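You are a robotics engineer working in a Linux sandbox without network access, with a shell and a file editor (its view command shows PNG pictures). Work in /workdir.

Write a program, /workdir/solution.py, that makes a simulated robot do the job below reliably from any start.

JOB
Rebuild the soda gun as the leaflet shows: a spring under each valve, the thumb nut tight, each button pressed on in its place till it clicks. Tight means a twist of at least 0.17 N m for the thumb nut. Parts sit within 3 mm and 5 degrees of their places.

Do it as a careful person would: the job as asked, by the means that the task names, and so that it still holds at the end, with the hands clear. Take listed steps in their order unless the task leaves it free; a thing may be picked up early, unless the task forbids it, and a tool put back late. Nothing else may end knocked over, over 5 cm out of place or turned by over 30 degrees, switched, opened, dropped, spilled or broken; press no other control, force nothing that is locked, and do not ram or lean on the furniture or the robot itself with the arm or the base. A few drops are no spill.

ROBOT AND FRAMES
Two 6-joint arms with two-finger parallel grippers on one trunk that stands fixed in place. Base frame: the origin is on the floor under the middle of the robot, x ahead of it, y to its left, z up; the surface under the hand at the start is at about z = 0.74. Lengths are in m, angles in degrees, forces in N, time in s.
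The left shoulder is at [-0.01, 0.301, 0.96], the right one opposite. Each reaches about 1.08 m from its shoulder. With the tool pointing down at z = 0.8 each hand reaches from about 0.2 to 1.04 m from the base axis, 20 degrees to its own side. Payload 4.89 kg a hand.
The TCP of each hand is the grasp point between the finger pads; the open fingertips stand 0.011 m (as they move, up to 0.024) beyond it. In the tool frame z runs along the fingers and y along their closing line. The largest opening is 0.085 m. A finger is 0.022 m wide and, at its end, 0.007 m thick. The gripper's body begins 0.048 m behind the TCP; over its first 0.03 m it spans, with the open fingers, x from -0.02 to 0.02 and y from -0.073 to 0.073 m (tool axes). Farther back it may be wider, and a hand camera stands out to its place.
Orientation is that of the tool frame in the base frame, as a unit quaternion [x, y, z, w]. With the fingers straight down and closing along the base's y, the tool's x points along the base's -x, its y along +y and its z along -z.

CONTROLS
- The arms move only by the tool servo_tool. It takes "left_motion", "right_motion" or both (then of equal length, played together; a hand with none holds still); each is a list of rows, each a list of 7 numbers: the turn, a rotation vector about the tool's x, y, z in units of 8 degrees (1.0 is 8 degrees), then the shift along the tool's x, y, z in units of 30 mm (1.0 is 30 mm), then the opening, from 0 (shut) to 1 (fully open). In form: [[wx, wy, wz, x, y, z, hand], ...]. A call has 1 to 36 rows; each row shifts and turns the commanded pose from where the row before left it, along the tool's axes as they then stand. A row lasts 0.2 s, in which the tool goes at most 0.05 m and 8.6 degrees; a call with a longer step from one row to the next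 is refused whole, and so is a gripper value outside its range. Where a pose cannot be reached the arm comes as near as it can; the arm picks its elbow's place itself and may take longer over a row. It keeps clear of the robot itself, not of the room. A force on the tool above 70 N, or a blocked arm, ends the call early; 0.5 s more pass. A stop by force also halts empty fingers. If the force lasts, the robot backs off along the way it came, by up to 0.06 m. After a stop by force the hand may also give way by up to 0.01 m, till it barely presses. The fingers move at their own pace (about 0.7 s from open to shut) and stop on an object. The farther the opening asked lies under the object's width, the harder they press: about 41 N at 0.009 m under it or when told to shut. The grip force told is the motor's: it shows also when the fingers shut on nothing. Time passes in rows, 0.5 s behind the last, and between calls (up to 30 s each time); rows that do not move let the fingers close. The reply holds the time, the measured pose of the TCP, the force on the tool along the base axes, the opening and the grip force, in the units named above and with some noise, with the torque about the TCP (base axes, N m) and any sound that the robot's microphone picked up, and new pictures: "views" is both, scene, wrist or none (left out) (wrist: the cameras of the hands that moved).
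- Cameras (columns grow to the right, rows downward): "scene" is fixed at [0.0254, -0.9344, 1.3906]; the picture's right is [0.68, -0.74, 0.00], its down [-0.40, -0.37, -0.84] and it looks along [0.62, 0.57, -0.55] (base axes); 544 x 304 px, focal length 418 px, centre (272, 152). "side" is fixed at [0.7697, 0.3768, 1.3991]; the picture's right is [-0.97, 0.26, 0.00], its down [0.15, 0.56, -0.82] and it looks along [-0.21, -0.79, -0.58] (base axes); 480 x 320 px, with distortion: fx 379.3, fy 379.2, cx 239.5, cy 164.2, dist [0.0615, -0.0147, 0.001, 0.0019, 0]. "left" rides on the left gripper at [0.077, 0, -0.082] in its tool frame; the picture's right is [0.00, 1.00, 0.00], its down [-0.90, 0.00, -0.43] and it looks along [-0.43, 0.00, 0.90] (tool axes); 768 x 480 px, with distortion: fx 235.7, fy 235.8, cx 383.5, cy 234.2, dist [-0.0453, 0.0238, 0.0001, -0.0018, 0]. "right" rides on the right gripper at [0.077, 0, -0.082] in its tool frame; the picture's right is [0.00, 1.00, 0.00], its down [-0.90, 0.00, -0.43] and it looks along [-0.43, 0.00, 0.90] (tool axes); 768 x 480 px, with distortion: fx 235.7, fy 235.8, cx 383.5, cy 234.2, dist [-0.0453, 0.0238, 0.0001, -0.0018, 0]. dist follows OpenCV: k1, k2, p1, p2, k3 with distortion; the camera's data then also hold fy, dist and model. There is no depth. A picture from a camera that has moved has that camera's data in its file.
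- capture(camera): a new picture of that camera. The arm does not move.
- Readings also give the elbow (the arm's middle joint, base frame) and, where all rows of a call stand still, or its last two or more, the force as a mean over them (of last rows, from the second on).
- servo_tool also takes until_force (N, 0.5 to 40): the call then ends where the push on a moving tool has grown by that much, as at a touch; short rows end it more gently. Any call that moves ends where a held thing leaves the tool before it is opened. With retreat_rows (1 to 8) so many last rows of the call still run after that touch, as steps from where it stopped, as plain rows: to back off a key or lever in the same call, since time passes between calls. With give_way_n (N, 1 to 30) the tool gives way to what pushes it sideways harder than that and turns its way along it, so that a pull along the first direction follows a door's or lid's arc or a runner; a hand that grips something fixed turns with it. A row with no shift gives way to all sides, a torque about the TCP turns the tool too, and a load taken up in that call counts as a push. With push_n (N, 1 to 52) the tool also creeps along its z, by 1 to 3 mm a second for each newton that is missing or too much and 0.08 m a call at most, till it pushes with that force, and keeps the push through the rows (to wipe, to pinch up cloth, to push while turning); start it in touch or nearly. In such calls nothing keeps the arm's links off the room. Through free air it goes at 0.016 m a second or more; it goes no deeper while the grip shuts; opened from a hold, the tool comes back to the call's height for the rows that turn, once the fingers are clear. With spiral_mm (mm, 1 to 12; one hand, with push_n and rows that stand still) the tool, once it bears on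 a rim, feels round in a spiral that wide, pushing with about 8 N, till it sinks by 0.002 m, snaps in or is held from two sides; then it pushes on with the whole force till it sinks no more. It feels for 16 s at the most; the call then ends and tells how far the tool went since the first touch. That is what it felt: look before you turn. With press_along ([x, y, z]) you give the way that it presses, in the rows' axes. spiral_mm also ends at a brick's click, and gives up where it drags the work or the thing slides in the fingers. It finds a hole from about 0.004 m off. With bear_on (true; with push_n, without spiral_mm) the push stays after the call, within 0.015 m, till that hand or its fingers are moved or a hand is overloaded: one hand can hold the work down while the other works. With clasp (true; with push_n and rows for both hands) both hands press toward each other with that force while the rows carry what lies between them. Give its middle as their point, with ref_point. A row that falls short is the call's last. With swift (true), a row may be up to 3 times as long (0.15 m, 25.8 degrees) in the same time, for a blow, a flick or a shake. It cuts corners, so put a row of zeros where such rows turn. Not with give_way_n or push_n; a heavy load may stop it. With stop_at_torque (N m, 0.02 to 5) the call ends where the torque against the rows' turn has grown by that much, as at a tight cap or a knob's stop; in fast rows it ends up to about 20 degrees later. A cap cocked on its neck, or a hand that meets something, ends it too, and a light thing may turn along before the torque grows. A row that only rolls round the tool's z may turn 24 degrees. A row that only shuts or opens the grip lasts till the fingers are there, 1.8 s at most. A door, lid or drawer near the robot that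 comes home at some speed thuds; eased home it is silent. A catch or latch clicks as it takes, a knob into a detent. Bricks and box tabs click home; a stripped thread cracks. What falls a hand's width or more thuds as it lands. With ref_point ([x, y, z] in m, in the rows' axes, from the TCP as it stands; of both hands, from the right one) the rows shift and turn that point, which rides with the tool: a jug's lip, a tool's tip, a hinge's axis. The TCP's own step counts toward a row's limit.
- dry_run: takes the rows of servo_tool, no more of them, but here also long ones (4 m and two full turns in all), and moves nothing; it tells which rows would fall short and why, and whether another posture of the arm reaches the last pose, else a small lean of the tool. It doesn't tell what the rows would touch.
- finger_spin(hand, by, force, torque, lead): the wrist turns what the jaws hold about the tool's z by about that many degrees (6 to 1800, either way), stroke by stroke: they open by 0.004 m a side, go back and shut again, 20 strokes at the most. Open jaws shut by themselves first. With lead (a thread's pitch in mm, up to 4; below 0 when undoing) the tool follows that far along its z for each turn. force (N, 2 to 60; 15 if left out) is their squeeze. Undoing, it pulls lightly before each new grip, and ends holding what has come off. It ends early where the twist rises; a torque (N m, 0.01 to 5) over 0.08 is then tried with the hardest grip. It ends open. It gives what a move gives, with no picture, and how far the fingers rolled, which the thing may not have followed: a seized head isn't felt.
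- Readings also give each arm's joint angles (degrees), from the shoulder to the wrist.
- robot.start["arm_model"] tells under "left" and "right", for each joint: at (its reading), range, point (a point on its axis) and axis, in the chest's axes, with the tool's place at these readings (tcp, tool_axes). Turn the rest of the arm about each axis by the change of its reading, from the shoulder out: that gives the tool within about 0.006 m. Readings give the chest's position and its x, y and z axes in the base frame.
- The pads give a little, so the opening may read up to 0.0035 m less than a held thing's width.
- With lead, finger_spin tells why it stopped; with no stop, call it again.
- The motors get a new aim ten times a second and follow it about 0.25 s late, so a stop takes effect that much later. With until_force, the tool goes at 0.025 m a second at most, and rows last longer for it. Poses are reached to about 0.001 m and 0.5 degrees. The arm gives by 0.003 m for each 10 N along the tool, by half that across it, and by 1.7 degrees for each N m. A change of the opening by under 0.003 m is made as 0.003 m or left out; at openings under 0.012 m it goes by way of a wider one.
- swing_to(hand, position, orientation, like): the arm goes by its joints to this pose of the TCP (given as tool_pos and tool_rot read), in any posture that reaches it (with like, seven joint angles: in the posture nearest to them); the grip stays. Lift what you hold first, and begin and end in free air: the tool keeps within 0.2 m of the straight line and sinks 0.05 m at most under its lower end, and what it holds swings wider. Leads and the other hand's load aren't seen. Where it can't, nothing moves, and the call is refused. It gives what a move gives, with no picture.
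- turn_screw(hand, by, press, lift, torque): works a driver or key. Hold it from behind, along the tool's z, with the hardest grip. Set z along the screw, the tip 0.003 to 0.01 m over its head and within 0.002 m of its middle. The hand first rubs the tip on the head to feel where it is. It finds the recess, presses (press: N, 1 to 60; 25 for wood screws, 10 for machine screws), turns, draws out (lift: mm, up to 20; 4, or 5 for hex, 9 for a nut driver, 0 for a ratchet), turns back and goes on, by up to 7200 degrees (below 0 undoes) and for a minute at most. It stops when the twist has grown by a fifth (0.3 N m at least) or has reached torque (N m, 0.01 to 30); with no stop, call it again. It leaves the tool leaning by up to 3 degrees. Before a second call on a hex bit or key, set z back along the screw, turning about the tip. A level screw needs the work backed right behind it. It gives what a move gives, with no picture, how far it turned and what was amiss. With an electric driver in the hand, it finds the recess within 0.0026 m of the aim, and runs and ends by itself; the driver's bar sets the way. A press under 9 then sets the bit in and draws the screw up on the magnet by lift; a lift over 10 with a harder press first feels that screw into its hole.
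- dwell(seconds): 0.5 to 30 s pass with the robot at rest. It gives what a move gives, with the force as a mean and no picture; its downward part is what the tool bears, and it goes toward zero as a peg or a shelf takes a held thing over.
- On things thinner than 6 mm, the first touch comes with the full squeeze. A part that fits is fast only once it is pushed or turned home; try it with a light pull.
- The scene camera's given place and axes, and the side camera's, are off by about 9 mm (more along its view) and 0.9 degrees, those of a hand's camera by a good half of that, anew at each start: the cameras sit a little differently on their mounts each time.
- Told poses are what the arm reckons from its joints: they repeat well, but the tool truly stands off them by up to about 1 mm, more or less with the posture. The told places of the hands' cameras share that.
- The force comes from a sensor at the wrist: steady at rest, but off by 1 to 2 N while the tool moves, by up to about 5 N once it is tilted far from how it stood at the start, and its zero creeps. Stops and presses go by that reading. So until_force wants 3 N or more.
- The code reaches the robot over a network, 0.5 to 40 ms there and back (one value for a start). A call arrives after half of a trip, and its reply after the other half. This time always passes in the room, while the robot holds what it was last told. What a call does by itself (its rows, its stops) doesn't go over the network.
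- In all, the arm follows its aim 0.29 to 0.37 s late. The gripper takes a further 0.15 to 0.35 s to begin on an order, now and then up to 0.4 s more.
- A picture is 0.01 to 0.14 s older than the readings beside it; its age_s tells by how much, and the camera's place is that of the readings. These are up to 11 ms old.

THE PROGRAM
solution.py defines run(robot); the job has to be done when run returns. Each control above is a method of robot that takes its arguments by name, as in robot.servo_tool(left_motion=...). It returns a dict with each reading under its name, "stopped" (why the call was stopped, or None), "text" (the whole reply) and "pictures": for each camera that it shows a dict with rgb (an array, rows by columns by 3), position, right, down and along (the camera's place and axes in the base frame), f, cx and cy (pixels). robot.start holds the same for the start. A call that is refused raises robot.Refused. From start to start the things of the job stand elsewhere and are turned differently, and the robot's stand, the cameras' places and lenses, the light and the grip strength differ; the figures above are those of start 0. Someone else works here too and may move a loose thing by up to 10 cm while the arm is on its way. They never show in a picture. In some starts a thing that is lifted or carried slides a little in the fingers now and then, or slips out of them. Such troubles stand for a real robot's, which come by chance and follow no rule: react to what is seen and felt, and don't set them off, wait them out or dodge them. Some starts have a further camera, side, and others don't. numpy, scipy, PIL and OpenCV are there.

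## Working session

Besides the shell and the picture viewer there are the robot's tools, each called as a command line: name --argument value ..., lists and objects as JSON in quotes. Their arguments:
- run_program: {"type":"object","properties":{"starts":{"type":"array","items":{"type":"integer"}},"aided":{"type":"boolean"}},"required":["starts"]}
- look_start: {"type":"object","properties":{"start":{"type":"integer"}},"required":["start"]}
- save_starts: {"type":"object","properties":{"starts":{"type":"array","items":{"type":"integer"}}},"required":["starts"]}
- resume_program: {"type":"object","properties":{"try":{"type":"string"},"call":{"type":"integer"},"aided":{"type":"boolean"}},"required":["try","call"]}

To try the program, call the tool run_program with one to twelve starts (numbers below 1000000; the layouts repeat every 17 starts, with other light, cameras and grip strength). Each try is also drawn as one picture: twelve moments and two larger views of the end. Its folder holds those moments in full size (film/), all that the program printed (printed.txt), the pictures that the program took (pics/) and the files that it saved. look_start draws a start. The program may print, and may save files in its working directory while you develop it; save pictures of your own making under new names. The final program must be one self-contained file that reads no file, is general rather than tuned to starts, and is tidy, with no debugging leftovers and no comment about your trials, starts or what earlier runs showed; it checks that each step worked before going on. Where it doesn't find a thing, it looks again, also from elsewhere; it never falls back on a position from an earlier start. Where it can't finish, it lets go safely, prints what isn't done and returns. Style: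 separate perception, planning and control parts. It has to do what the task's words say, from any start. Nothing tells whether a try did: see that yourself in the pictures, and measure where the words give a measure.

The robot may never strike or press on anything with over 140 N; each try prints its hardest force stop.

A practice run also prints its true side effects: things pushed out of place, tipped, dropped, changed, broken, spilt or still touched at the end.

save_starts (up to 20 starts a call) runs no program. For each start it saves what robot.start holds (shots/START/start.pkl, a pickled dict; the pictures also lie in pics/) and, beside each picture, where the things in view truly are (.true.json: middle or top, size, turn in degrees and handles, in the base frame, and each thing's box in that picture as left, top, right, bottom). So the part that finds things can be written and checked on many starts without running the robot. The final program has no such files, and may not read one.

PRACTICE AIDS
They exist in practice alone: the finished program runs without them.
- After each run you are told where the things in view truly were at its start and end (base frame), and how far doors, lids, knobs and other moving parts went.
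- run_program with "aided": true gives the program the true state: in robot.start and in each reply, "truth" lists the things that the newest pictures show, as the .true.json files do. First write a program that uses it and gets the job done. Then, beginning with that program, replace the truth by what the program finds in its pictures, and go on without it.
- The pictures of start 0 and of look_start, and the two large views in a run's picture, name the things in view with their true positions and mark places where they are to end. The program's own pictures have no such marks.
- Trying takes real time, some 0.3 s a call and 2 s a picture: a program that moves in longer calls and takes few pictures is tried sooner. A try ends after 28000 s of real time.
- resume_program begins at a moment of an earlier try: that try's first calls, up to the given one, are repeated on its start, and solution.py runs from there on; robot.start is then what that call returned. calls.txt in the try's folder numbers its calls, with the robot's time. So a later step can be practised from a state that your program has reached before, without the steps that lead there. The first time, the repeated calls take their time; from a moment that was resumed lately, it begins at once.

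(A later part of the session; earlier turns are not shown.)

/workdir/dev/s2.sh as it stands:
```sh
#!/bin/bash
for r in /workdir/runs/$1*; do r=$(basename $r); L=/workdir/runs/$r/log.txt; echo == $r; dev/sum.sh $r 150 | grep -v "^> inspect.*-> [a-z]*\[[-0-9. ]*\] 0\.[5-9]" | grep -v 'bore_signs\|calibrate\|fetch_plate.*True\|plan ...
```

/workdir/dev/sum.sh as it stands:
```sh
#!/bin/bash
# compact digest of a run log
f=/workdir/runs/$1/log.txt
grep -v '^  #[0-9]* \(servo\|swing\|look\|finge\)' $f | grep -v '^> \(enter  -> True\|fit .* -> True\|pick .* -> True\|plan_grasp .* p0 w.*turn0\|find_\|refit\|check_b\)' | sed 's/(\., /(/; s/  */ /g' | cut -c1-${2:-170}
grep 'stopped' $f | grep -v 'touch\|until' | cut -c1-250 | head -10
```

```bash
cd /workdir; cat src/00_head.py src/20_plan.py
```

```text
"""Rebuild the soda gun with the right arm and its hand camera.

The file has four parts: the dimensions of the things, perception (pictures to
poses), planning (reach, clearance, routes, grasps) and control (the arm and the
steps of the leaflet).  Lengths are in metres, angles in degrees.
"""
from collections import Counter
from contextlib import suppress
from dataclasses import dataclass, field, replace
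from functools import cached_property, partial
from itertools import product

import cv2
import numpy as np
from scipy import ndimage as ndi
from scipy.optimize import least_squares
from scipy.spatial import cKDTree
from scipy.spatial.transform import Rotation

# ======================================================================
# Dimensions
# ======================================================================
UP = np.array([0.0, 0.0, 1.0])
TABLE_Z = 0.74

# The gun's frame: origin on its top face amid the bores, x toward the handle, z up.
GUN_HEIGHT = 0.085
BORES = np.array([[x, y, 0.0] for y in (0.014, -0.014) for x in (0.026, 0.0, -0.026)])
BORE_RADIUS = 0.0066
STUD = np.array([0.061, 0.0, 0.0])
STUD_HEIGHT = 0.017
GUN_BOXES = [((-0.045, -0.030, -0.085), (0.078, 0.030, 0.0)),        # head and nozzle
             ((0.078, -0.024, -0.085), (0.212, 0.024, 0.0)),         # handle
             ((0.018, -0.038, -0.085), (0.042, 0.038, -0.008)),      # front fork of the stand
             ((0.150, -0.029, -0.085), (0.178, 0.029, -0.008)),      # rear fork
             ((0.057, -0.004, 0.0), (0.065, 0.004, STUD_HEIGHT))]    # stud
GUN_FOOT = ((-0.064, -0.044, -0.085), (0.212, 0.044, -0.080))
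GUN_FITTINGS = ((-0.034, -0.022, 0.0), (0.074, 0.022, 0.022))

# The plate's frame is the gun's once the plate is on; its origin is on its top face.
PLATE_HOLES = np.vstack([BORES, STUD])
PLATE_HOLE_RADIUS = 0.0036
PLATE_ENDS = (-0.044, 0.073)
PLATE_WIDTH = 0.058
PLATE_THICKNESS = 0.005
PLATE_REST = 0.014      # the height of the block on which it lies at first
PLATE_SEAT = 0.0055     # its top face over the gun's once it is on

# The small parts as stacks of cylinders (radius, from, to) along their axes.
SHAPES = {"spring": [(0.006, 0.0, 0.016)],
          "spool": [(0.006, 0.0, 0.013), (0.003, 0.013, 0.028)],
          "nut": [(0.006, 0.0, 0.005), (0.0125, 0.005, 0.016)],
          "button": [(0.008, 0.0, 0.014)]}
STEM_TOP, NUT_TOP, BUTTON_TOP = 0.016, 0.022, 0.021     # of the fitted parts, over the gun's top face
NUT_ENTRY = 0.005       # how far the nut sinks onto the stud before its thread bites
SPOOL_RINGS = (0.0035, 0.0095)
# The buttons in the order of BORES, as on the leaflet.
BUTTONS = ("red", "yellow", "white", "orange", "green", "blue")
BUTTON_HUES = {"red": 2.0, "orange": 25.0, "yellow": 48.0, "green": 129.0, "blue": 220.0}
# The steps of the leaflet: what goes on, and at which bore.
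STEPS = ([(name, k) for name in ("spring", "spool") for k in range(6)] + [("plate", None), ("nut", None)]
         + [(colour, k) for k, colour in enumerate(BUTTONS)])

LEAFLET_LEAN = 57.0

# The rack's frame: origin amid its top face, x along it.
RACK_SIZE = (0.253, 0.084, 0.012)
RACK_BOX = (-np.array(RACK_SIZE) * [0.5, 0.5, 1], np.array(RACK_SIZE) * [0.5, 0.5, 0])
DIMPLES = np.array([[0.044 * (k - 2.5), y, -0.004] for k in range(6) for y in (-0.024, 0.024)])
DIMPLE_RADIUS = 0.0063

# The hand, in the tool's frame.
CAMERA_PLACE = np.array([0.0768, 0.0, -0.0817])
CAMERA_AXES = np.array([[0.0, -0.9029, -0.4298], [1.0, 0.0, 0.0], [0.0, -0.4298, 0.9029]])
FREE_SIGHT = (-17.0, 30.0)      # from the picture's edge to the fingertips, off the tool's z
MAX_OPENING = 0.085
PAD_HALF_WIDTH = 0.011

# The right arm, in the base frame.
SHOULDER = np.array([0.06, -0.42, 0.96])
NEAREST_X = 0.31
UPPER_ARM, FOREARM = 0.425, 0.392
WRIST_SIDE, WRIST_LINK, WRIST_LENGTH = 0.134, 0.0997, 0.242
LINK_RADII = (0.045, 0.045, 0.045, 0.062)       # the three pieces of the wrist, and the forearm


def fingertip(opening):
    """How far the fingertips stand beyond the TCP: the fingers swing on 57.5 mm links."""
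    return np.sqrt(0.0575 ** 2 - (opening / 2 - 0.0055) ** 2) - 0.0334


def unit(vector):
    return vector / np.linalg.norm(vector)


def heading(yaw):
    return np.array([np.cos(np.radians(yaw)), np.sin(np.radians(yaw)), 0.0])


def bearing(vector):
    return float(np.degrees(np.arctan2(vector[1], vector[0])))


def wrap(angle):
    return (angle + 180.0) % 360.0 - 180.0


def turn_about(axis, angle):
    return Rotation.from_rotvec(np.radians(angle) * np.asarray(axis, float)).as_matrix()


class Frame:
    """A rigid frame: axes in the columns of R, origin at p."""

    def __init__(self, R, p):
        self.R, self.p = np.array(R, float), np.array(p, float)

    @classmethod
    def level(cls, p, yaw):
        return cls(turn_about(UP, yaw), p)

    @property
    def yaw(self):
        return bearing(self.R[:, 0])

    def world(self, points):
        return np.asarray(points, float) @ self.R.T + self.p

    def local(self, points):
        return (np.asarray(points, float) - self.p) @ self.R


class Pose(Frame):
    """A pose of the tool with a level closing line.

    At yaw 0 the camera is on the robot's side of the hand; a positive pitch
    leans the hand so that the camera rises.
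    """

    def __init__(self, p, spin=0.0, pitch=0.0):
        self.spin, self.pitch = float(spin), float(pitch)
        super().__init__(turn_about(UP, spin) @ turn_about((0, 1, 0), 180.0 + pitch), p)

    def moved(self, shift):
        return Pose(self.p + shift, self.spin, self.pitch)

    def toward(self, other, share):
        return Pose(self.p + share * (other.p - self.p), self.spin + share * (other.spin - self.spin),
                    self.pitch + share * (other.pitch - self.pitch))




# ======================================================================
# Planning
# ======================================================================
def patch_points(origin, first, second, step):
    """Points on the parallelogram that two vectors span."""
    a, b = (np.linspace(0, 1, int(np.linalg.norm(side) / step) + 2) for side in (first, second))
    return (origin + a[:, None, None] * first + b[None, :, None] * second).reshape(-1, 3)


def box_points(low, high, step=0.004):
    """Points on the top and the sides of a box."""
    low = np.array(low, float)
    x, y, z = np.diag(np.array(high) - low)
    faces = [(low + z, x, y), (low, x, z), (low + y, x, z), (low, y, z), (low + x, y, z)]
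    return np.vstack([patch_points(*face, step) for face in faces])


def within(point, box):
    """Whether a point lies over or under a box."""
    return bool(np.all(point[:2] > box[0][:2]) and np.all(point[:2] < box[1][:2]))


@dataclass
class Scene:
    """What is known of the bench."""
    gun: Frame
    leaflets: list = field(default_factory=list)
    rack: Frame = None
    rest: Frame = None      # the block on which the plate lay, in the plate's frame
    plate: Frame = None     # while it is loose
    clutter: np.ndarray = field(default_factory=lambda: np.zeros((0, 3)))
    parts: list = field(default_factory=list)       # the loose ones
    fitted: list = field(default_factory=list)      # those that stand on the gun
    covered: bool = False   # whether the plate is on

    def forget(self, part):
        """Strike out whatever is known at a part's place."""
        self.parts = [other for other in self.parts if np.linalg.norm(other.centre - part.centre) > 0.0115]

    def note(self, part):
        self.forget(part)
        self.parts.append(part)

    def flat_things(self, margin):
        """(frame, box) of the loose plate and of its rest."""
        things = []
        if self.plate:
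            things.append((self.plate, plate_box(min(self.plate.p[2] - TABLE_Z, 0.02), margin)))
        if self.rest:
            things.append((self.rest, plate_box(self.rest.p[2] - TABLE_Z, margin - 0.005)))
        return things

    def tall_solids(self, margin=0.003):
        return (gun_solids(self.gun, margin) + [self.gun.world(box_corners(*GUN_FITTINGS))]
                + [leaflet_solid(*leaflet, margin) for leaflet in self.leaflets])

    def solids(self, margin=0.003):
        """The corners of the convex things that block the sight."""
        return self.tall_solids(margin) + [frame.world(box_corners(*box)) for frame, box in self.flat_things(margin)]

    def on_gun(self, point):
        return within(self.gun.local(point), GUN_BOXES[0])

    def level(self, point, radius=1.0):
        """The height of what a standing part of some radius, or a lying one, rests on at a place."""
        if self.on_gun(point):
            on_stud = 0.01 < radius < 1 and np.linalg.norm((self.gun.local(point) - STUD)[:2]) < 0.003
            return self.gun.p[2] + (STUD_HEIGHT - NUT_ENTRY if on_stud else self.covered * PLATE_SEAT)
        if self.rack and within(self.rack.local(point), RACK_BOX):
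            gaps = np.linalg.norm((DIMPLES - self.rack.local(point))[:, :2], axis=1)
            return self.rack.p[2] + (radius < DIMPLE_RADIUS and gaps.min() < 0.005) * DIMPLES[0, 2]
        if within(self.gun.local(point), GUN_FOOT):
            return self.gun.p[2] + GUN_FOOT[1][2]
        return TABLE_Z

    def misleading(self, point):
        """Whether corners, screws or clutter at a place could pass for a part."""
        spots = [self.gun.world(box_corners(*(np.array(GUN_FOOT) + [[0.006], [-0.006]]))), self.clutter]
        spots += [self.rack.world(box_corners(*RACK_BOX))] if self.rack else []
        return np.linalg.norm((np.vstack(spots) - point)[:, :2], axis=1).min() < 0.014

    def in_clutter(self, point):
        tall = self.clutter[self.clutter[:, 2] > TABLE_Z + 0.04]
        return bool(np.any(np.linalg.norm((tall - point)[:, :2], axis=1) < 0.004))

    @property
    def near(self):
        """The x short of which the table, or the arm's reach, ends."""
        return max(NEAREST_X, self.gun.p[0] - 0.48)

    @property
    def far(self):
        """The x beyond which the hand might meet the wall behind the leaflets."""
        return self.gun.p[0] + 0.29

    def obstacles(self, without=None):
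        """Points on all things but one."""
        clouds = [self.gun.world(box_points(*box)) for box in GUN_BOXES + [GUN_FOOT]]
        if self.covered:
            clouds.append(self.gun.world(box_points(*plate_box(PLATE_THICKNESS)) + UP * PLATE_SEAT))
        clouds += [frame.world(box_points(*box)) for frame, box in self.flat_things(0.0) if frame is not without]
        if self.rack:
            clouds.append(self.rack.world(box_points(*RACK_BOX)))
        for leaflet in self.leaflets:
            corners = leaflet_solid(*leaflet, 0.001)
            clouds.append(patch_points(corners[2], corners[3] - corners[2], corners[4] - corners[2], 0.007))
            for foot, top, back in corners[2:].reshape(3, 2, 3).swapaxes(0, 1):
                clouds += [np.linspace(foot + share * (back - foot), top, 30) for share in np.linspace(0, 1, 20)]
        clouds.append(patch_points([self.far + 0.02, -0.9, TABLE_Z], np.array([0, 1.3, 0]), 0.35 * UP, 0.02))
        clutter = self.clutter
        for part in self.parts + self.fitted:
            if part.doubt < 0.8:
                clutter = clutter[(np.linalg.norm((clutter - part.centre)[:, :2], axis=1) > part.radius + 0.009)
                                  | (clutter[:, 2] > TABLE_Z + 0.04)]
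                clouds += [part.circle(radius, height, 12) for radius, low, high in SHAPES[part.kind]
                           for height in (low, (low + high) / 2, high) if part is not without]
        return np.vstack(clouds + [clutter])


def arm_posture(pose):
    """The middle lines of wrist and forearm, or None if the pose is out of the arm's reach."""
    wrist = pose.p - WRIST_LENGTH * pose.R[:, 2]
    span = wrist - SHOULDER
    distance = np.linalg.norm(span[:2])
    if distance < 0.26:
        return None
    turn = bearing(span) - np.degrees(np.arcsin(WRIST_SIDE / distance))
    side = heading(turn + 90)
    link = unit(np.cross(pose.R[:, 2], side))
    roll = np.degrees(np.arctan2(np.cross(pose.R[:, 0], link) @ pose.R[:, 2], -pose.R[:, 0] @ link))
    knuckle = wrist - WRIST_LINK * link
    end = knuckle - WRIST_SIDE * side
    stretch = np.linalg.norm(end - SHOULDER)
    if not 0.17 < stretch < UPPER_ARM + FOREARM - 0.006 or abs(roll) > 168 or abs(turn - pose.spin - roll) > 120:
        return None
    along = (UPPER_ARM ** 2 - FOREARM ** 2 + stretch ** 2) / (2 * stretch)
    line = (end - SHOULDER) / stretch
    elbow = SHOULDER + along * line + np.sqrt(UPPER_ARM ** 2 - along ** 2) * np.cross(line, side)
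    return np.array([[wrist - 0.025 * pose.R[:, 2], wrist], [wrist, knuckle - 0.025 * link],
                     [knuckle, end - 0.03 * side], [end, elbow]])


def hand_boxes(opening):
    """Boxes that enclose the hand and its camera, in the tool's frame."""
    inner, tip = opening / 2, fingertip(opening)
    knuckle, elbow = inner + 0.032, 0.066 + 0.165 * inner
    boxes = [((-0.011, inner, tip - 0.007), (0.011, inner + 0.0075, tip)),
             ((-0.011, inner, tip - 0.044), (0.011, inner + 0.0135, tip - 0.007)),
             ((-0.014, inner - 0.002, tip - 0.060), (0.014, knuckle, tip - 0.042)),
             ((-0.020, 0.0, -0.100), (0.020, elbow, -0.064))]
    link = np.linspace([knuckle, tip - 0.054], [elbow, -0.076], 6)
    boxes += [((-0.019, 0.0, back), (0.019, outer, front)) for (_, front), (outer, back) in zip(link, link[1:])]
    boxes += [((a[0], -b[1], a[2]), (b[0], -a[1], b[2])) for a, b in boxes]
    boxes += [((-0.038, -0.038, -0.21), (0.038, 0.038, -0.095)),
              ((-0.057, -0.019, -0.13), (-0.028, 0.019, -0.081)),
              ((0.030, -0.017, -0.126), (0.104, 0.017, -0.082))]
    return np.array(boxes)


def load_box(held):
    """A box about a small part or the plate, given in the tool's frame."""
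    if isinstance(held, Part):
        points = np.vstack([held.circle(held.radius, height) for height in (0.0, held.length)])
    else:
        points = held.world(box_corners(*plate_box(PLATE_THICKNESS)))
    return points.min(axis=0), points.max(axis=0)


def box_distance(points, boxes):
    """The least distance from some points to some boxes; negative inside."""
    if not len(points):
        return np.inf
    gaps = np.maximum(boxes[:, 0] - points[:, None], points[:, None] - boxes[:, 1])
    return float(np.min(np.linalg.norm(gaps.clip(0), axis=-1) + gaps.max(axis=-1).clip(max=0)))


def segment_distance(points, start, end):
    if not len(points):
        return np.inf
    share = ((points - start) @ (end - start) / np.sum((end - start) ** 2)).clip(0, 1)
    return float(np.linalg.norm(points - start - share[:, None] * (end - start), axis=1).min())


def clearance(pose, boxes, obstacles):
    """How far hand and wrist stay from the obstacles, up to 0.02; minus infinity out of reach."""
    links = arm_posture(pose)
    if links is None:
        return -np.inf
    points = pose.local(obstacles)
    low, high = boxes[:, 0].min(axis=0) - 0.02, boxes[:, 1].max(axis=0) + 0.02
    gap = box_distance(points[np.all((points > low) & (points < high), axis=1)], boxes)
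    high_ones = obstacles[obstacles[:, 2] > links[..., 2].min() - 0.085]
    return min(0.02, gap, *(segment_distance(high_ones, *link) - radius for link, radius in zip(links, LINK_RADII)))


def within_reach(pose):
    """The pose, drawn toward the shoulder as far as is needed to reach it."""
    inward = unit((SHOULDER - pose.p) * [1, 1, 0])
    poses = (pose.moved(inward * shift) for shift in np.arange(0, 0.3, 0.004))
    return next((pose for pose in poses if arm_posture(pose) is not None), pose)


def between(start, end, step, turn_step):
    """Evenly spaced poses after `start` up to `end`."""
    count = max(np.linalg.norm(end.p - start.p) / step,
                np.hypot(end.pitch - start.pitch, end.spin - start.spin) / turn_step)
    count = int(np.ceil(count - 1e-6))
    return [start.toward(end, (k + 1) / count) for k in range(count)]


def plan_route(start, goal, boxes, obstacles, hub):
    """Waypoints from one free pose to another, as low and direct as the obstacles allow."""
    def lifted(pose, z, like=None):
        like = like or pose
        return within_reach(Pose([*pose.p[:2], max(z, pose.p[2])], like.spin, like.pitch))

    def routes():
        if np.linalg.norm(goal.p - start.p) < 0.1:
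            yield [goal]
        for z in (TABLE_Z + 0.095, TABLE_Z + 0.125, TABLE_Z + 0.155, TABLE_Z + 0.19):
            up, over = lifted(start, z), lifted(goal, z)
            yield [up, over, goal]
            yield [up, lifted(start, z, goal), over, goal]
            yield [up, lifted(goal, z, start), over, goal]
        for z in (TABLE_Z + 0.12, TABLE_Z + 0.16, TABLE_Z + 0.2):
            out, back = (lifted(pose.moved(-pose.R[:, 2] * 0.05), z) for pose in (start, goal))
            middle = Pose([*hub[:2], z])
            yield [out, lifted(middle, z, start), lifted(middle, z, goal), back, goal]

    wanted = min(0.012, *(clearance(pose, boxes, obstacles) - 0.001 for pose in (start, goal)))
    best = (-np.inf, None)
    for route in routes():
        least = np.inf
        for pose in (pose for a, b in zip([start] + route, route) for pose in between(a, b, 0.015, 8)):
            least = min(least, clearance(pose, boxes, obstacles))
            if least <= best[0]:
                break
        if least >= wanted and least > -np.inf:
            return route
        best = max(best, (least, route), key=lambda entry: entry[0])
    return best[1] if best[0] > min(0.002, wanted - 0.002) else None


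def camera_pose(place, spin, pitch):
    """The pose of the tool that puts the camera at a place."""
    return Pose(place - Pose(np.zeros(3), spin, pitch).world(CAMERA_PLACE), spin, pitch)


def plan_look(target, size, opening, obstacles, spin, slant=0):
    """A free pose from which the camera sees a thing of some size from near by, or None.

    As far as may be it looks toward the bearing `spin`, and `slant` off the vertical.
    """
    def cost(option):
        distance, lean, turn, pitch = option
        aside = 0.00012 * abs(turn) + (0.002 * abs(wrap(turn)) if slant else 0.0)
        return distance + 0.0022 * abs(lean - slant) + 0.0005 * abs(pitch) + aside

    boxes = hand_boxes(opening)
    others = obstacles[np.linalg.norm(obstacles - target, axis=1) > size]
    options = product((0.135, 0.16, 0.19, 0.23, 0.28), (0, 8, 18, 28, 40, 50), range(-360, 361, 30), (0, 20, -20, -40))
    for distance, lean, turn, pitch in sorted(options, key=cost):
        spread = np.degrees(np.arctan(size / distance))
        if not FREE_SIGHT[0] + spread < lean + pitch < FREE_SIGHT[1] - spread:
            continue
        camera = target + distance * (UP * np.cos(np.radians(lean)) - heading(spin + turn) * np.sin(np.radians(lean)))
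        pose = camera_pose(camera, spin + turn, pitch)
        if (pose.p[2] > TABLE_Z + 0.06 and arm_posture(pose) is not None
                and segment_distance(others, target, camera) > 0.011 and clearance(pose, boxes, obstacles) > 0.012):
            return pose
    return None


@dataclass
class Grasp:
    """A way to hold a part."""
    pose: Pose
    width: float
    turn: float = 0.0       # the change of pitch with which to set it down again
    slack: float = 0.012    # how much wider the fingers open for it
    rough: bool = False     # whether it may turn between them as they close

    opening = property(lambda self: self.width + self.slack)
    hover = property(lambda self: self.pose.moved(UP * 0.012 - self.pose.R[:, 2] * 0.028))


GRIP_HEIGHT = {"spring": 0.007, "spool": 0.017, "nut": 0.005, "button": 0.008}
PAD_GAP = 0.0015    # between a fingertip and the surface under it


def pad_pose(point, inset, width, spin, pitch):
    """The pose in which the fingertips' edges pass a point at `inset` from their lower corners."""
    tool = Pose(np.zeros(3), spin, pitch)
    upward = tool.R[:, 0] * np.sign(tool.R[2, 0] + 1e-9)
    return Pose(point + upward * (PAD_HALF_WIDTH - inset) - tool.R[:, 2] * fingertip(width), spin, pitch)


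def pad_lean(pitch):
    """Which point of a leaning fingertip's edge to grip with: its inset, and its least height over the surface."""
    inset = PAD_HALF_WIDTH * (1 - 0.6 * min(1.0, abs(pitch) / 45))
    return inset, inset * np.sin(np.radians(abs(pitch))) + PAD_GAP


def plain_grasp(part, spin, pitch, turn=0.0):
    """A grasp across a standing part, or on a lying one from above."""
    inset, rise = pad_lean(pitch)
    if part.lying:
        lengthwise = abs(heading(spin) @ part.axis) < 0.5
        point = (part.centre if lengthwise else part.along(np.mean(part.body[1:]))) + UP * (rise - part.radius)
        width = part.length if lengthwise else 2 * part.radius
    else:
        height = GRIP_HEIGHT[part.kind] if part.upright else 0.0
        point = part.centre + UP * (max(height, rise + 0.001) - part.length / 2)
        width = 2 * SHAPES[part.kind][-1][0]
    return Grasp(pad_pose(point, inset, width, spin, pitch), width, turn)


def outstretched_grasp(part, spin, pitch):
    """A strongly leaning grasp on a standing part; a spool's stem is taken with the pads' far corners."""
    grasp = plain_grasp(part, spin, pitch)
    if part.kind == "spool":
        grasp.pose = pad_pose(part.along(0.0205), 0.014, grasp.width, spin, pitch)
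    return grasp


def rough_grasp(part, spin, pitch, aside):
    """A grasp from any side, with the pads off the part's middle by `aside`; it only serves to move the part."""
    middle, forward, closing = part.along(np.mean(part.body[1:])), heading(spin), heading(spin + 90)
    outline = np.vstack([part.circle(radius, height, 12) for radius, low, high in SHAPES[part.kind]
                         for height in np.linspace(low, high, 4)]) - middle
    across = outline[np.abs(outline @ forward - aside) < PAD_HALF_WIDTH + 0.003] @ closing
    inset, rise = pad_lean(pitch)
    point = middle + forward * aside + closing * (across.min() + across.max()) / 2 + UP * (outline[:, 2].min() + rise)
    return Grasp(pad_pose(point, inset, 0.012, spin, pitch), np.ptp(across), rough=True)


def raising_grasp(part, spin, pitch):
    """A slanting grasp on the top end of a lying part; a quarter turn of the hand then stands it up."""
    slant = np.radians(abs(pitch))
    inset = (part.radius - PAD_GAP) / np.sin(slant)
    height = 0.0205 if part.kind == "spool" else (2 * PAD_HALF_WIDTH - inset) * np.cos(slant) - 0.001
    width = 2 * SHAPES[part.kind][-1][0]
    return Grasp(pad_pose(part.along(height), inset, width, spin, pitch), width, -90.0 * np.sign(pitch))


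def grasp_choices(part):
    """Lists of grasps, the most useful kind first: ready to fit, ready to turn, only to move."""
    spins = np.arange(-170, 200, 10.0)
    leaning = (10, -10, 20, -20, 30, -30, 40, -40)
    if part.upright:
        yield [plain_grasp(part, spin, 0) for spin in spins]
        yield [plain_grasp(part, spin, pitch) for spin in spins for pitch in leaning]
        yield [outstretched_grasp(part, spin + nudge, sign * pitch)
               for spin in spins for nudge in (0, 5) for pitch in (36, 38, 40, 42, 45, 48) for sign in (1, -1)]
    elif part.lying:
        yaw = bearing(part.axis)
        ends = [part, replace(part, axis=-part.axis)] if part.kind == "spring" else [part]
        yield [raising_grasp(end, bearing(end.axis * pitch) + lap, pitch)
               for end in ends for pitch in (50, -40) for lap in (0, 360)]
        for across in (0, 90):
            yield [plain_grasp(part, yaw + across + turn, pitch)
                   for turn in range(-360, 361, 180) for pitch in (0, *leaning)]
    else:
        yield [plain_grasp(part, spin, pitch, -90.0 * np.sign(pitch)) for spin in spins for pitch in (50, -40)]
        yield [plain_grasp(part, spin, pitch) for spin in spins for pitch in (0, *leaning)]
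    ways = [(pitch, 0.0) for pitch in (0, *leaning, 50, -50)] + list(product((0, 15, -15), (0.006, -0.006)))
    yield [rough_grasp(part, spin, pitch, aside) for spin in spins for pitch, aside in ways]


def grasp_clearance(grasp, obstacles):
    boxes = hand_boxes(grasp.opening)
    least = np.inf
    for share in (0.0, 1.0, 0.5):
        least = min(least, clearance(grasp.pose.toward(grasp.hover, share), boxes, obstacles))
        if least < 0:
            break
    return least


def best_grasp(grasps, obstacles, spin):
    """(clearance, grasp): a clear one that leans little and is near a spin."""
    def cost(grasp):
        return 1e-4 * abs(grasp.pose.pitch) + 8e-6 * abs(grasp.pose.spin - spin)

    best = (-np.inf, -np.inf, None)
    for grasp in sorted(grasps, key=cost):
        if best[0] >= 0.009 - cost(grasp):
            break
        gap = grasp_clearance(grasp, obstacles)
        worth = min(gap, 0.009, 3 * gap - 0.007) - cost(grasp)
        best = max(best, (worth, gap, grasp), key=lambda entry: entry[0])
    return best[1:]


def plan_grasp(part, obstacles, spin):
    """The most useful grasp that is clear of other things, if need be with the fingers barely open; or None."""
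    tight = []
    for grasps in grasp_choices(part):
        for slack in (0.012, 0.007):
            gap, grasp = best_grasp([replace(grasp, slack=slack) for grasp in grasps], obstacles, spin)
            if gap > 0.0033:
                return grasp
            tight.append((gap, grasp))
    gap, grasp = max(tight, key=lambda entry: entry[0])
    return grasp if gap > 0.0005 else None


def plan_set_down(held, grasp, scene):
    """Where to set a held part (given in the tool's frame) down in the open: (grasp there, part there), or None."""
    obstacles = scene.obstacles()
    grid = level_grid([scene.gun.p[0] - 0.14, scene.gun.p[1] - 0.12, TABLE_Z + 0.01], 0.3, 0.02).reshape(-1, 3)
    distance = np.linalg.norm((grid - SHOULDER)[:, :2], axis=1)
    grid = grid[(distance > 0.42) & (distance < 0.72) & (grid[:, 0] > 0.42) & (grid[:, 0] < scene.gun.p[0])]
    room = cKDTree(obstacles).query(grid)[0].clip(0, 0.09) - 0.04 * np.linalg.norm(grid - scene.gun.p, axis=1)
    pitch = grasp.pose.pitch + grasp.turn
    for spot in grid[np.argsort(-room)[:12]]:
        options = []
        for spin in np.arange(-170, 200, 15.0):
            tool = Pose(np.zeros(3), spin, pitch)
            part = replace(held, centre=spot, axis=tool.R @ held.axis)
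            tool = tool.moved(part.resting(TABLE_Z, part.axis).centre - tool.world(held.centre))
            lowest = tool.world(box_corners(*hand_boxes(grasp.width)[0]))[:, 2].min()
            options.append(Grasp(tool.moved(UP * max(0.0, TABLE_Z + 0.0005 - lowest)), grasp.width))
        gap, best = best_grasp(options, obstacles, grasp.pose.spin)
        if gap > 0.008:
            part = replace(held, centre=spot, axis=best.pose.R @ held.axis)
            return best, part.resting(TABLE_Z, part.axis)
    return None


def plan_plate_grasp(plate, obstacles, gun):
    """A clear grasp across the plate, as near its middle as may be, or None."""
    best = (-np.inf, None)
    for shift, turn in product(np.arange(-0.045, 0.046, 0.005), range(-360, 361, 180)):
        along, spin = np.mean(PLATE_ENDS) + shift, plate.yaw + turn
        corners = plate.world(box_corners((along - PAD_HALF_WIDTH, -PLATE_WIDTH / 2, 0.0),
                                          (along + PAD_HALF_WIDTH, PLATE_WIDTH / 2, 0.0)))
        depth = min(0.0075, corners[:, 2].min() - TABLE_Z - 0.001)
        pitch = np.degrees(np.arcsin(plate.R[:, 2] @ heading(spin)))
        grasp = Grasp(pad_pose(plate.world([along, 0.0, -depth]), PAD_HALF_WIDTH, PLATE_WIDTH, spin, pitch),
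                      PLATE_WIDTH)
        gap = min(grasp_clearance(grasp, obstacles), 0.005)
        worth = gap - 0.07 * abs(shift) - 5e-6 * abs(spin - gun.yaw) - 0.001 * (turn % 360 != 0)
        if gap > 0.0005:
            best = max(best, (worth, grasp), key=lambda entry: entry[0])
    return best[1]


def reachable_spin(point, yaw, step, near):
    """Of the spins yaw + k * step at which the upright tool reaches a point, the one nearest another."""
    spins = [spin for spin in yaw + np.arange(-360, 361, step) if arm_posture(Pose(point, spin)) is not None]
    return min(spins, key=lambda spin: abs(spin - near), default=yaw)


def survey_poses(gun, style):
    """Poses from which to see the bench about the gun; each style looks from elsewhere."""
    if style == 0:
        spin, columns, rows = 0, (0.06, -0.12, -0.30), (0.22, 0.0, -0.25)
    else:
        spin, columns = (-90 if style == 1 else 90), (0.075, -0.11, -0.33)
        rows = np.array([0.26, 0.09, -0.08, -0.25, -0.42]) + heading(spin)[1] * 0.05
    poses = [within_reach(Pose([gun.p[0] + x, gun.p[1] + y, TABLE_Z + 0.175], spin))
             for k, x in enumerate(columns) for y in rows[::(-1) ** k]]
    return [pose for pose in poses if arm_posture(pose) is not None]
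```

```bash
cd /workdir; L=runs/028_start5105/log.txt; sed -n '/#225 /,/#345 /p' $L | cut -c1-230 | grep -v 'look \(survey\)' | head -150
```

```text
  #225 servo4  t499.7 p[0.8849, -0.1904, 0.8056] F[-0.2, 0.2, -0.5] w0.0120 f43 
> pick (., spool[ 0.8846 -0.1902  0.746 ] axis[ 0.8 -0.6  0. ] 0.67) -> True 0.3s
  #226 servo21  t505.6 p[0.6478, -0.4382, 0.7959] F[-0.2, 0.3, 0.0] w0.0120 f43 
  #227 swing  t506.5 p[0.6473, -0.4372, 0.797] F[-0.2, 0.2, 0.3] w0.0120 f43 
  #228 servo9 {'until_force': 4.0} t509.3 p[0.6467, -0.4366, 0.7661] F[0.1, 0.3, 0.6] w0.0120 f43 {'stopped': "stopped in row 9 (right hand): the force on the tool changed by as much as was asked; the commanded pose now lies on th
  #229 servo2  t510.4 p[0.6467, -0.4366, 0.7661] F[0.0, 0.3, 0.3] w0.0237 f0 
  #230 servo4  t511.9 p[0.65, -0.4395, 0.8059] F[0.1, 0.1, -0.1] w0.0237 f0 
> put_away (.) -> None 1.0s
  #231 servo9  t514.5 p[0.6502, -0.5173, 0.824] F[0.1, 0.1, -0.1] w0.0237 f0 
  #232 swing  t515.4 p[0.6502, -0.5173, 0.8239] F[0.1, 0.2, -0.1] w0.0237 f0 
  #233 look inspect spool 0.6506 -0.4398 0.7460
  #234 servo9  t518.8 p[0.6365, -0.4603, 0.8365] F[-1.0, -1.1, -1.1] w0.0237 f0 
  #235 look inspect spool 0.6506 -0.4398 0.7460
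  #236 servo14  t522.4 p[0.671, -0.4536, 0.8365] F[0.0, -0.3, -0.3] w0.0237 f0 
  #237 look inspect spool 0.6506 -0.4398 0.7460
  #238 servo14  t526.1 p[0.6645, -0.4193, 0.837] F[1.0, 0.7, 0.2] w0.0237 f0 
  #239 look inspect spool 0.6506 -0.4398 0.7460
  #240 servo14  t529.8 p[0.6527, -0.441, 0.8181] F[-0.1, 0.8, 0.0] w0.0237 f0 
  #241 look inspect spool 0.6506 -0.4398 0.7460
> inspect (., spool[ 0.6506 -0.4398  0.746 ] axis[ 0.82 -0.57  0.  ] 0.67) -> spool[ 0.6506 -0.4399  0.746 ] axis[ 0.83 -0.56  0.  ] 0.69 5.6s
> plan_grasp  -> Grasp([ 0.6685 -0.452   0.7654] s-34 p50 w0.006 turn-90) 0.0s
  #242 servo32  t541.4 p[0.6863, -0.4641, 0.7952] F[-0.2, 0.7, -0.8] w0.0177 f0 
  #243 servo8 {'until_force': 4.0} t543.7 p[0.6683, -0.4511, 0.7654] F[-0.2, 0.6, -0.5] w0.0177 f0 
  #244 servo1  t545.0 p[0.6683, -0.4511, 0.7654] F[0.1, 0.6, -0.4] w0.0060 f41 
  #245 servo4  t546.7 p[0.6858, -0.4631, 0.7957] F[-0.4, 1.0, -0.9] w0.0000 f34 {'stopped': 'stopped in row 4 (right hand): the held thing left the tool; the commanded pose is now the measured one'}
EXC pick Setback the held thing has left the fingers
EXC fit Setback the held thing has left the fingers
  #246 servo3  t548.0 p[0.6859, -0.4632, 0.8161] F[-0.2, 0.9, -0.8] w0.0000 f34 
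  #247 servo2  t549.2 p[0.6859, -0.4633, 0.8359] F[-0.2, 1.2, -1.0] w0.0000 f34 
  #248 servo9  t551.7 p[0.6856, -0.4636, 0.9154] F[-0.1, 0.3, -0.1] w0.0849 f0 
  #249 swing  t552.6 p[0.6856, -0.4636, 0.9152] F[-0.1, 0.4, -0.1] w0.0849 f0 
  #250 servo18  t557.0 p[0.8147, 0.0585, 0.9147] F[0.1, 0.0, -0.2] w0.0849 f0 
  #252 servo6  t559.0 p[0.866, -0.0796, 0.9149] F[-0.1, 0.5, 0.3] w0.0849 f0 
  #254 servo7  t561.2 p[0.8661, -0.2499, 0.915] F[-0.2, 1.0, -0.2] w0.0849 f0 
  #256 servo7  t563.5 p[0.8656, -0.4203, 0.9148] F[-0.2, 0.5, -0.1] w0.0849 f0 
  #258 servo7  t565.7 p[0.8662, -0.5898, 0.9148] F[-0.1, 0.7, -0.1] w0.0849 f0 
  #260 servo7  t567.9 p[0.6814, -0.5895, 0.915] F[0.0, 0.1, 0.1] w0.0849 f0 
  #262 servo7  t570.2 p[0.6804, -0.42, 0.9147] F[0.2, 0.2, 0.1] w0.0849 f0 
  #264 servo7  t572.4 p[0.681, -0.2498, 0.9148] F[-0.3, 0.2, 0.1] w0.0849 f0 
  #266 servo7  t574.6 p[0.6805, -0.0799, 0.9152] F[0.1, 0.2, -0.1] w0.0849 f0 
  #268 servo7  t576.9 p[0.6806, 0.0905, 0.9147] F[-0.2, 0.1, 0.3] w0.0849 f0 
  #270 servo8  t579.3 p[0.4603, 0.0902, 0.9152] F[0.3, 0.3, 0.1] w0.0849 f0 
  #272 servo7  t581.6 p[0.4605, -0.0802, 0.9148] F[0.0, 0.6, -0.1] w0.0849 f0 
  #274 servo7  t583.8 p[0.461, -0.25, 0.9149] F[0.3, 0.6, 0.0] w0.0849 f0 
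  #276 servo7  t586.1 p[0.4609, -0.4197, 0.9147] F[0.2, 0.5, 0.0] w0.0849 f0 
  #278 servo7  t588.3 p[0.4611, -0.5901, 0.9148] F[-0.1, 0.5, 0.2] w0.0849 f0 
> survey (.) -> None 16.8s
  #280 servo27  t609.8 p[0.6798, -0.5316, 0.8235] F[-0.3, 0.1, 0.1] w0.0240 f0 
  #281 look inspect spool 0.6797 -0.4545 0.7460
  #282 servo9  t613.0 p[0.6678, -0.4759, 0.8365] F[-1.1, -0.9, -1.0] w0.0240 f0 
  #283 look inspect spool 0.6797 -0.4545 0.7460
  #284 servo14  t616.7 p[0.7016, -0.4674, 0.8359] F[0.1, 0.2, -0.7] w0.0240 f0 
  #285 look inspect spool 0.6797 -0.4545 0.7460
  #286 servo14  t620.4 p[0.6932, -0.4333, 0.836] F[1.3, 1.4, 0.3] w0.0240 f0 
  #287 look inspect spool 0.6797 -0.4545 0.7460
  #288 servo14  t624.1 p[0.6827, -0.4564, 0.8175] F[-0.3, 0.6, -0.1] w0.0240 f0 
  #289 look inspect spool 0.6797 -0.4545 0.7460
> inspect (., spool[ 0.6797 -0.4545  0.746 ] axis[ 0.87 -0.48  0.  ] 0.72) -> spool[ 0.6804 -0.4545  0.746 ] axis[ 0.87 -0.48  0.  ] 0.66 5.5s
> plan_grasp  -> Grasp([ 0.6738 -0.4509  0.7656] s-29 p0 w0.012 turn0) 0.0s
  #290 servo25  t634.2 p[0.6743, -0.4513, 0.8054] F[-0.1, 0.5, -0.1] w0.0240 f0 
  #291 servo8 {'until_force': 4.0} t636.5 p[0.6742, -0.4514, 0.7655] F[0.2, 0.3, 0.2] w0.0240 f0 
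  #292 servo1  t638.1 p[0.6742, -0.4514, 0.7654] F[0.1, 0.1, 0.1] w0.0120 f43 
  #293 servo4  t639.6 p[0.674, -0.4512, 0.8056] F[0.0, 0.1, -0.1] w0.0120 f42 
> pick (., spool[ 0.6804 -0.4545  0.746 ] axis[ 0.87 -0.48  0.  ] 0.66) -> True 0.2s
  #294 servo4  t641.2 p[0.6448, -0.4358, 0.7958] F[-0.1, 0.6, 0.0] w0.0120 f43 
  #295 servo9 {'until_force': 4.0} t643.9 p[0.6449, -0.4357, 0.7651] F[-0.2, 0.6, 0.5] w0.0120 f43 {'stopped': "stopped in row 9 (right hand): the force on the tool changed by as much as was asked; the commanded pose now lies on t
  #296 servo2  t645.7 p[0.645, -0.4357, 0.7651] F[-0.3, 0.5, -0.1] w0.0237 f0 
  #297 servo4  t647.2 p[0.645, -0.4359, 0.805] F[-0.2, 0.5, -0.3] w0.0237 f0 
> put_away (.) -> None 0.1s
  #298 servo9  t649.8 p[0.6506, -0.5171, 0.8241] F[0.2, 0.6, 0.0] w0.0237 f0 
  #299 swing  t650.7 p[0.6506, -0.5169, 0.8238] F[0.1, 0.8, 0.3] w0.0237 f0 
  #300 look inspect spool 0.6506 -0.4398 0.7460
  #301 servo9  t653.9 p[0.6369, -0.4604, 0.8368] F[-1.1, -0.9, -1.2] w0.0237 f0 
  #302 look inspect spool 0.6506 -0.4398 0.7460
  #303 servo14  t657.6 p[0.6711, -0.4533, 0.8368] F[-0.2, -0.1, -0.6] w0.0237 f0 
  #304 look inspect spool 0.6506 -0.4398 0.7460
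  #305 servo14  t661.3 p[0.6641, -0.4191, 0.8367] F[1.3, 1.3, 0.4] w0.0237 f0 
  #306 look inspect spool 0.6506 -0.4398 0.7460
  #307 servo14  t665.0 p[0.6528, -0.4412, 0.8179] F[-0.4, 0.9, 0.4] w0.0237 f0 
  #308 look inspect spool 0.6506 -0.4398 0.7460
> inspect (., spool[ 0.6506 -0.4398  0.746 ] axis[ 0.82 -0.57 -0.  ] 0.66) -> spool[ 0.6507 -0.4399  0.746 ] axis[ 0.83 -0.56  0.  ] 0.68 6.0s
> plan_grasp  -> Grasp([ 0.6687 -0.452   0.7654] s-34 p50 w0.006 turn-90) 0.0s
  #309 servo32  t677.2 p[0.6865, -0.464, 0.7954] F[-0.5, 1.1, -0.6] w0.0177 f0 
  #310 servo8 {'until_force': 4.0} t679.5 p[0.6682, -0.4516, 0.7656] F[-0.1, 0.9, -0.3] w0.0177 f0 
  #311 servo1  t681.4 p[0.6682, -0.4516, 0.7655] F[-0.2, 1.2, -0.3] w0.0060 f41 
  #312 servo4  t683.2 p[0.6855, -0.4639, 0.7955] F[-0.1, 1.2, -0.6] w0.0000 f35 {'stopped': 'stopped in row 4 (right hand): the held thing left the tool; the commanded pose is now the measured one'}
EXC pick Setback the held thing has left the fingers
EXC fit Setback the held thing has left the fingers
  #313 servo3  t684.6 p[0.6856, -0.4638, 0.8157] F[-0.2, 1.0, -0.1] w0.0000 f35 
  #314 servo2  t685.7 p[0.6855, -0.4639, 0.8356] F[-0.4, 1.0, -0.5] w0.0000 f35 
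  #315 servo9  t688.2 p[0.6853, -0.4636, 0.9151] F[-0.2, 0.6, 0.3] w0.0852 f0 
  #316 swing  t689.1 p[0.6853, -0.4636, 0.9149] F[-0.1, 0.3, 0.5] w0.0852 f0 
  #317 servo15  t692.9 p[0.8506, 0.0007, 0.9145] F[-0.1, 0.7, 0.1] w0.0852 f0 
  #319 servo8  t695.4 p[0.8505, -0.22, 0.9154] F[-0.2, 0.8, 0.1] w0.0852 f0 
  #321 servo9  t698.0 p[0.8504, -0.4702, 0.9154] F[0.1, 0.9, 0.1] w0.0852 f0 
  #323 servo7  t700.3 p[0.6704, -0.4698, 0.9146] F[0.0, 0.6, 0.4] w0.0852 f0 
  #325 servo9  t702.9 p[0.6703, -0.2199, 0.915] F[-0.2, 0.0, 0.1] w0.0852 f0 
  #327 servo8  t705.4 p[0.6704, 0.0003, 0.9152] F[-0.1, 0.1, 0.3] w0.0852 f0 
  #329 servo7  t707.6 p[0.4905, 0.0002, 0.9152] F[0.3, 0.9, 0.2] w0.0852 f0 
  #331 servo8  t710.1 p[0.4909, -0.2196, 0.9152] F[-0.3, 0.9, 0.2] w0.0852 f0 
  #333 servo9  t712.8 p[0.4905, -0.4699, 0.9152] F[-0.1, 0.9, 0.4] w0.0852 f0 
> survey (.) -> None 14.8s
  #335 servo16  t730.5 p[0.6906, -0.5382, 0.8238] F[0.0, 0.3, 0.5] w0.0240 f0 
  #336 look inspect spool 0.6909 -0.4614 0.7460
  #337 servo8  t733.8 p[0.6809, -0.4841, 0.8357] F[-0.9, -0.7, -0.8] w0.0243 f0 
  #338 look inspect spool 0.6909 -0.4614 0.7460
  #339 servo14  t737.5 p[0.7128, -0.4712, 0.8361] F[0.5, 0.1, -0.5] w0.0240 f0 
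  #340 look inspect spool 0.6909 -0.4614 0.7460
  #341 servo14  t741.2 p[0.7001, -0.4391, 0.8362] F[1.2, 1.6, 0.1] w0.0243 f0 
  #342 look inspect spool 0.6909 -0.4614 0.7460
  #343 servo10  t744.1 p[0.6756, -0.4421, 0.836] F[0.7, 1.4, -0.3] w0.0240 f0 
  #344 look inspect spool 0.6909 -0.4614 0.7460
> inspect (., spool[ 0.6909 -0.4614  0.746 ] axis[ 0.92 -0.39  0.  ] 0.70) -> spool[ 0.6907 -0.4614  0.746 ] axis[ 0.92 -0.39  0.  ] 0.67 6.5s
> plan_grasp  -> Grasp([ 0.6838 -0.4585  0.7656] s-23 p0 w0.012 turn0) 0.0s
  #345 servo22  t754.3 p[0.684, -0.4579, 0.8053] F[0.0, 0.7, 0.6] w0.0240 f0 
```

```bash
cd /workdir; for L in runs/0*/log.txt; do grep -A7 'plan_grasp.*turn-\?90' $L | awk -v L=$L '/plan_grasp/{printf "\n%s %s", L, $0} /left the tool/{printf " LEFT"} /^> pick/{printf " %s", $(NF-1)}' ; done | cut -c1-170; echo; dev/s2.sh 028_start5101 40
```

```text
runs/016_start0/log.txt > plan_grasp  -> Grasp([ 0.7033 -0.1564  0.7654] s89 p50 w0.006 turn-90) 0.3s
runs/016_start1/log.txt > plan_grasp  -> Grasp([ 0.66   -0.1106  0.7654] s94 p50 w0.006 turn-90) 0.0s
runs/016_start4/log.txt > plan_grasp  -> Grasp([ 0.6836 -0.0636  0.767 ] s11 p-40 w0.012 turn90) 0.0s
runs/016_start4/log.txt > plan_grasp  -> Grasp([ 0.6409 -0.0139  0.7654] s-20 p50 w0.006 turn-90) 0.0s
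runs/017_start8/log.txt > plan_grasp  -> Grasp([ 0.4949 -0.2066  0.767 ] s-143 p-40 w0.016 turn90) 0.0s
runs/017_start8/log.txt > plan_grasp  -> Grasp([ 0.4507 -0.1569  0.7692] s-90 p-40 w0.016 turn90) 0.0s
runs/017_start8/log.txt > plan_grasp  -> Grasp([ 0.4314 -0.1709  0.767 ] s-6 p-40 w0.016 turn90) 0.0s
runs/017_start8/log.txt > plan_grasp  -> Grasp([ 0.4528 -0.1541  0.767 ] s-97 p-40 w0.016 turn90) 0.0s LEFT
runs/017_start8/log.txt > plan_grasp  -> Grasp([ 0.4387 -0.1522  0.767 ] s-117 p-40 w0.016 turn90) 0.0s
runs/017_start8/log.txt > plan_grasp  -> Grasp([ 0.4497 -0.1584  0.7692] s-90 p-40 w0.016 turn90) 0.0s
runs/017_start8/log.txt > plan_grasp  -> Grasp([ 0.4496 -0.1582  0.767 ] s-97 p-40 w0.016 turn90) 0.0s
runs/020_start23/log.txt > plan_grasp  -> Grasp([ 0.7836 -0.5324  0.768 ] s-80 p-40 w0.016 turn90) 0.1s True
runs/020_start23/log.txt > plan_grasp  -> Grasp([ 0.58   -0.2085  0.767 ] s-80 p-40 w0.016 turn90) 0.0s True
runs/021_start2/log.txt > plan_grasp  -> Grasp([ 0.4435 -0.0034  0.767 ] s11 p-40 w0.012 turn90) 0.0s True
runs/022_start3408/log.txt > plan_grasp  -> Grasp([ 0.7306 -0.5581  0.7667] s51 p-40 w0.025 turn90) 0.0s True
runs/023_start3402/log.txt > plan_grasp  -> Grasp([ 0.5369 -0.1256  0.7654] s0 p50 w0.006 turn-90) 0.0s True
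runs/023_start3404/log.txt > plan_grasp  -> Grasp([ 0.5013 -0.0061  0.767 ] s-6 p-40 w0.006 turn90) 0.0s True
runs/023_start3404/log.txt > plan_grasp  -> Grasp([ 0.5939 -0.0071  0.767 ] s40 p-40 w0.006 turn90) 0.0s True
runs/025_start3415/log.txt > plan_grasp  -> Grasp([ 0.4241 -0.2088  0.767 ] s-6 p-40 w0.012 turn90) 0.0s True
runs/026_start3400/log.txt > plan_grasp  -> Grasp([ 0.4914 -0.5301  0.767 ] s-94 p-40 w0.006 turn90) 0.0s True
runs/028_start5101/log.txt > plan_grasp  -> Grasp([ 0.6609 -0.1106  0.7654] s91 p50 w0.006 turn-90) 0.0s LEFT
runs/028_start5101/log.txt > plan_grasp  -> Grasp([ 0.6679 -0.6222  0.7654] s-94 p50 w0.006 turn-90) 0.0s True
runs/028_start5101/log.txt > plan_grasp  -> Grasp([ 0.6512 -0.5997  0.767 ] s-0 p-40 w0.006 turn90) 0.0s True
runs/028_start5103/log.txt > plan_grasp  -> Grasp([ 0.615  -0.591   0.7654] s-80 p50 w0.006 turn-90) 0.0s True
runs/028_start5105/log.txt > plan_grasp  -> Grasp([ 0.6685 -0.452   0.7654] s-34 p50 w0.006 turn-90) 0.0s LEFT
runs/028_start5105/log.txt > plan_grasp  -> Grasp([ 0.6687 -0.452   0.7654] s-34 p50 w0.006 turn-90) 0.0s LEFT
runs/028_start5113/log.txt > plan_grasp  -> Grasp([ 0.6906 -0.5548  0.7654] s-100 p50 w0.012 turn-90) 0.0s True

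== 028_start5101
> survey (.) -> None 41.6s
> spot_on_gun -> None 2.6s
> search_gun (spool) -> None 3.3s
> inspect (spool[ 0.661 -0.1322 0.746 ] axis[-0.02 1. 0. ] 0.70) -> spool[ 0.6613 -0.1322 0.746 ] axis[-0.02 1. 0. ] 0.68 5.2s
> plan_grasp -> Grasp([ 0.6609 -0.1106 0.7654] s91 p50 w0.006 turn-90) 0.0s
> spot_on_gun -> None 4.8s
> search_gun (spool) -> None 6.0s
> survey (.) -> None 23.8s
> inspect (spool[ 0.6685 -0.1172 0.746 ] axis[ 0.73 -0.68 0. ] 0.71) -> spool[ 0.6685 -0.117 0.746 ] axis[ 0.73 -0.68 0. ] 0.66 5.3s
> put_away (.) -> None 1.1s
> inspect (spool[ 0.6699 -0.5986 0.746 ] axis[ 0.67 -0.74 0. ] 0.66) -> spool[ 0.6694 -0.6006 0.746 ] axis[-0.07 -1. 0. ] 0.67 5.4s
> plan_grasp -> Grasp([ 0.6679 -0.6222 0.7654] s-94 p50 w0.006 turn-90) 0.0s
> put_away (.) -> None 0.2s
> inspect (spool[ 0.5075 -0.3508 0.746 ] axis[-1. 0. 0.] 0.69) -> spool[ 0.5069 -0.3507 0.746 ] axis[-1. 0. 0.] 0.63 4.4s
> put_away (.) -> None 0.2s
> inspect (spool[ 0.6699 -0.5986 0.746 ] axis[-1. 0. -0.] 0.63) -> spool[ 0.6701 -0.5997 0.746 ] axis[-1. 0. 0.] 0.66 5.1s
> plan_grasp -> Grasp([ 0.6512 -0.5997 0.767 ] s-0 p-40 w0.006 turn90) 0.0s
> put_away (.) -> None 0.1s
END calls 483 clock 1171 real 2759 cpu 158
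  #122 servo11  t262.5 p[0.6653, -0.2737, 0.8889] F[0.5, 0.6, 0.2] w0.0000 f34 {'stopped': 'stopped in row 8 (right hand): the held thing left the tool; the commanded pose is now the measured one', 'heard': 'thud'}
  #184 servo2  t390.1 p[0.6601, -0.0896, 0.7971] F[-1.0, 1.5, 0.3] w0.0000 f34 {'stopped': 'stopped in row 1 (right hand): the held thing left the tool; the commanded pose is now the measured one'}
0.81,0.26 0.98,0.33 1.76,0.32 0.67,0.18 1.11,0.21 0.72,0.16 0.93,2.79 1.05,0.34 1.61,0.38 0.77,0.17 0.69,0.23 0.94,0.13 0.89,2.63 0.93,2.42 0.93,1.82 0.98,2.09 0.61,0.26 0.64,0.16 0.90,2.63 0.84,2.40 0.94,1.82 0.93,2.03 0.83,1.77 0.96,1.72 
touch 0.0218 0.0213 0.0212 0.0214 0.0214 0.0215 0.0215
122:thud 393:snap 410:snap 427:snap 444:snap 461:snap 478:snap nut EXC enter Setback the held thing has left the fingers EXC fit Setback the held thing has left the fingers EXC pick Setback the held thing has left the fingers EXC fit Setback the held thing has left the fingers 0.28'finger960 0.28'finger900 0.28'stoppe317
```

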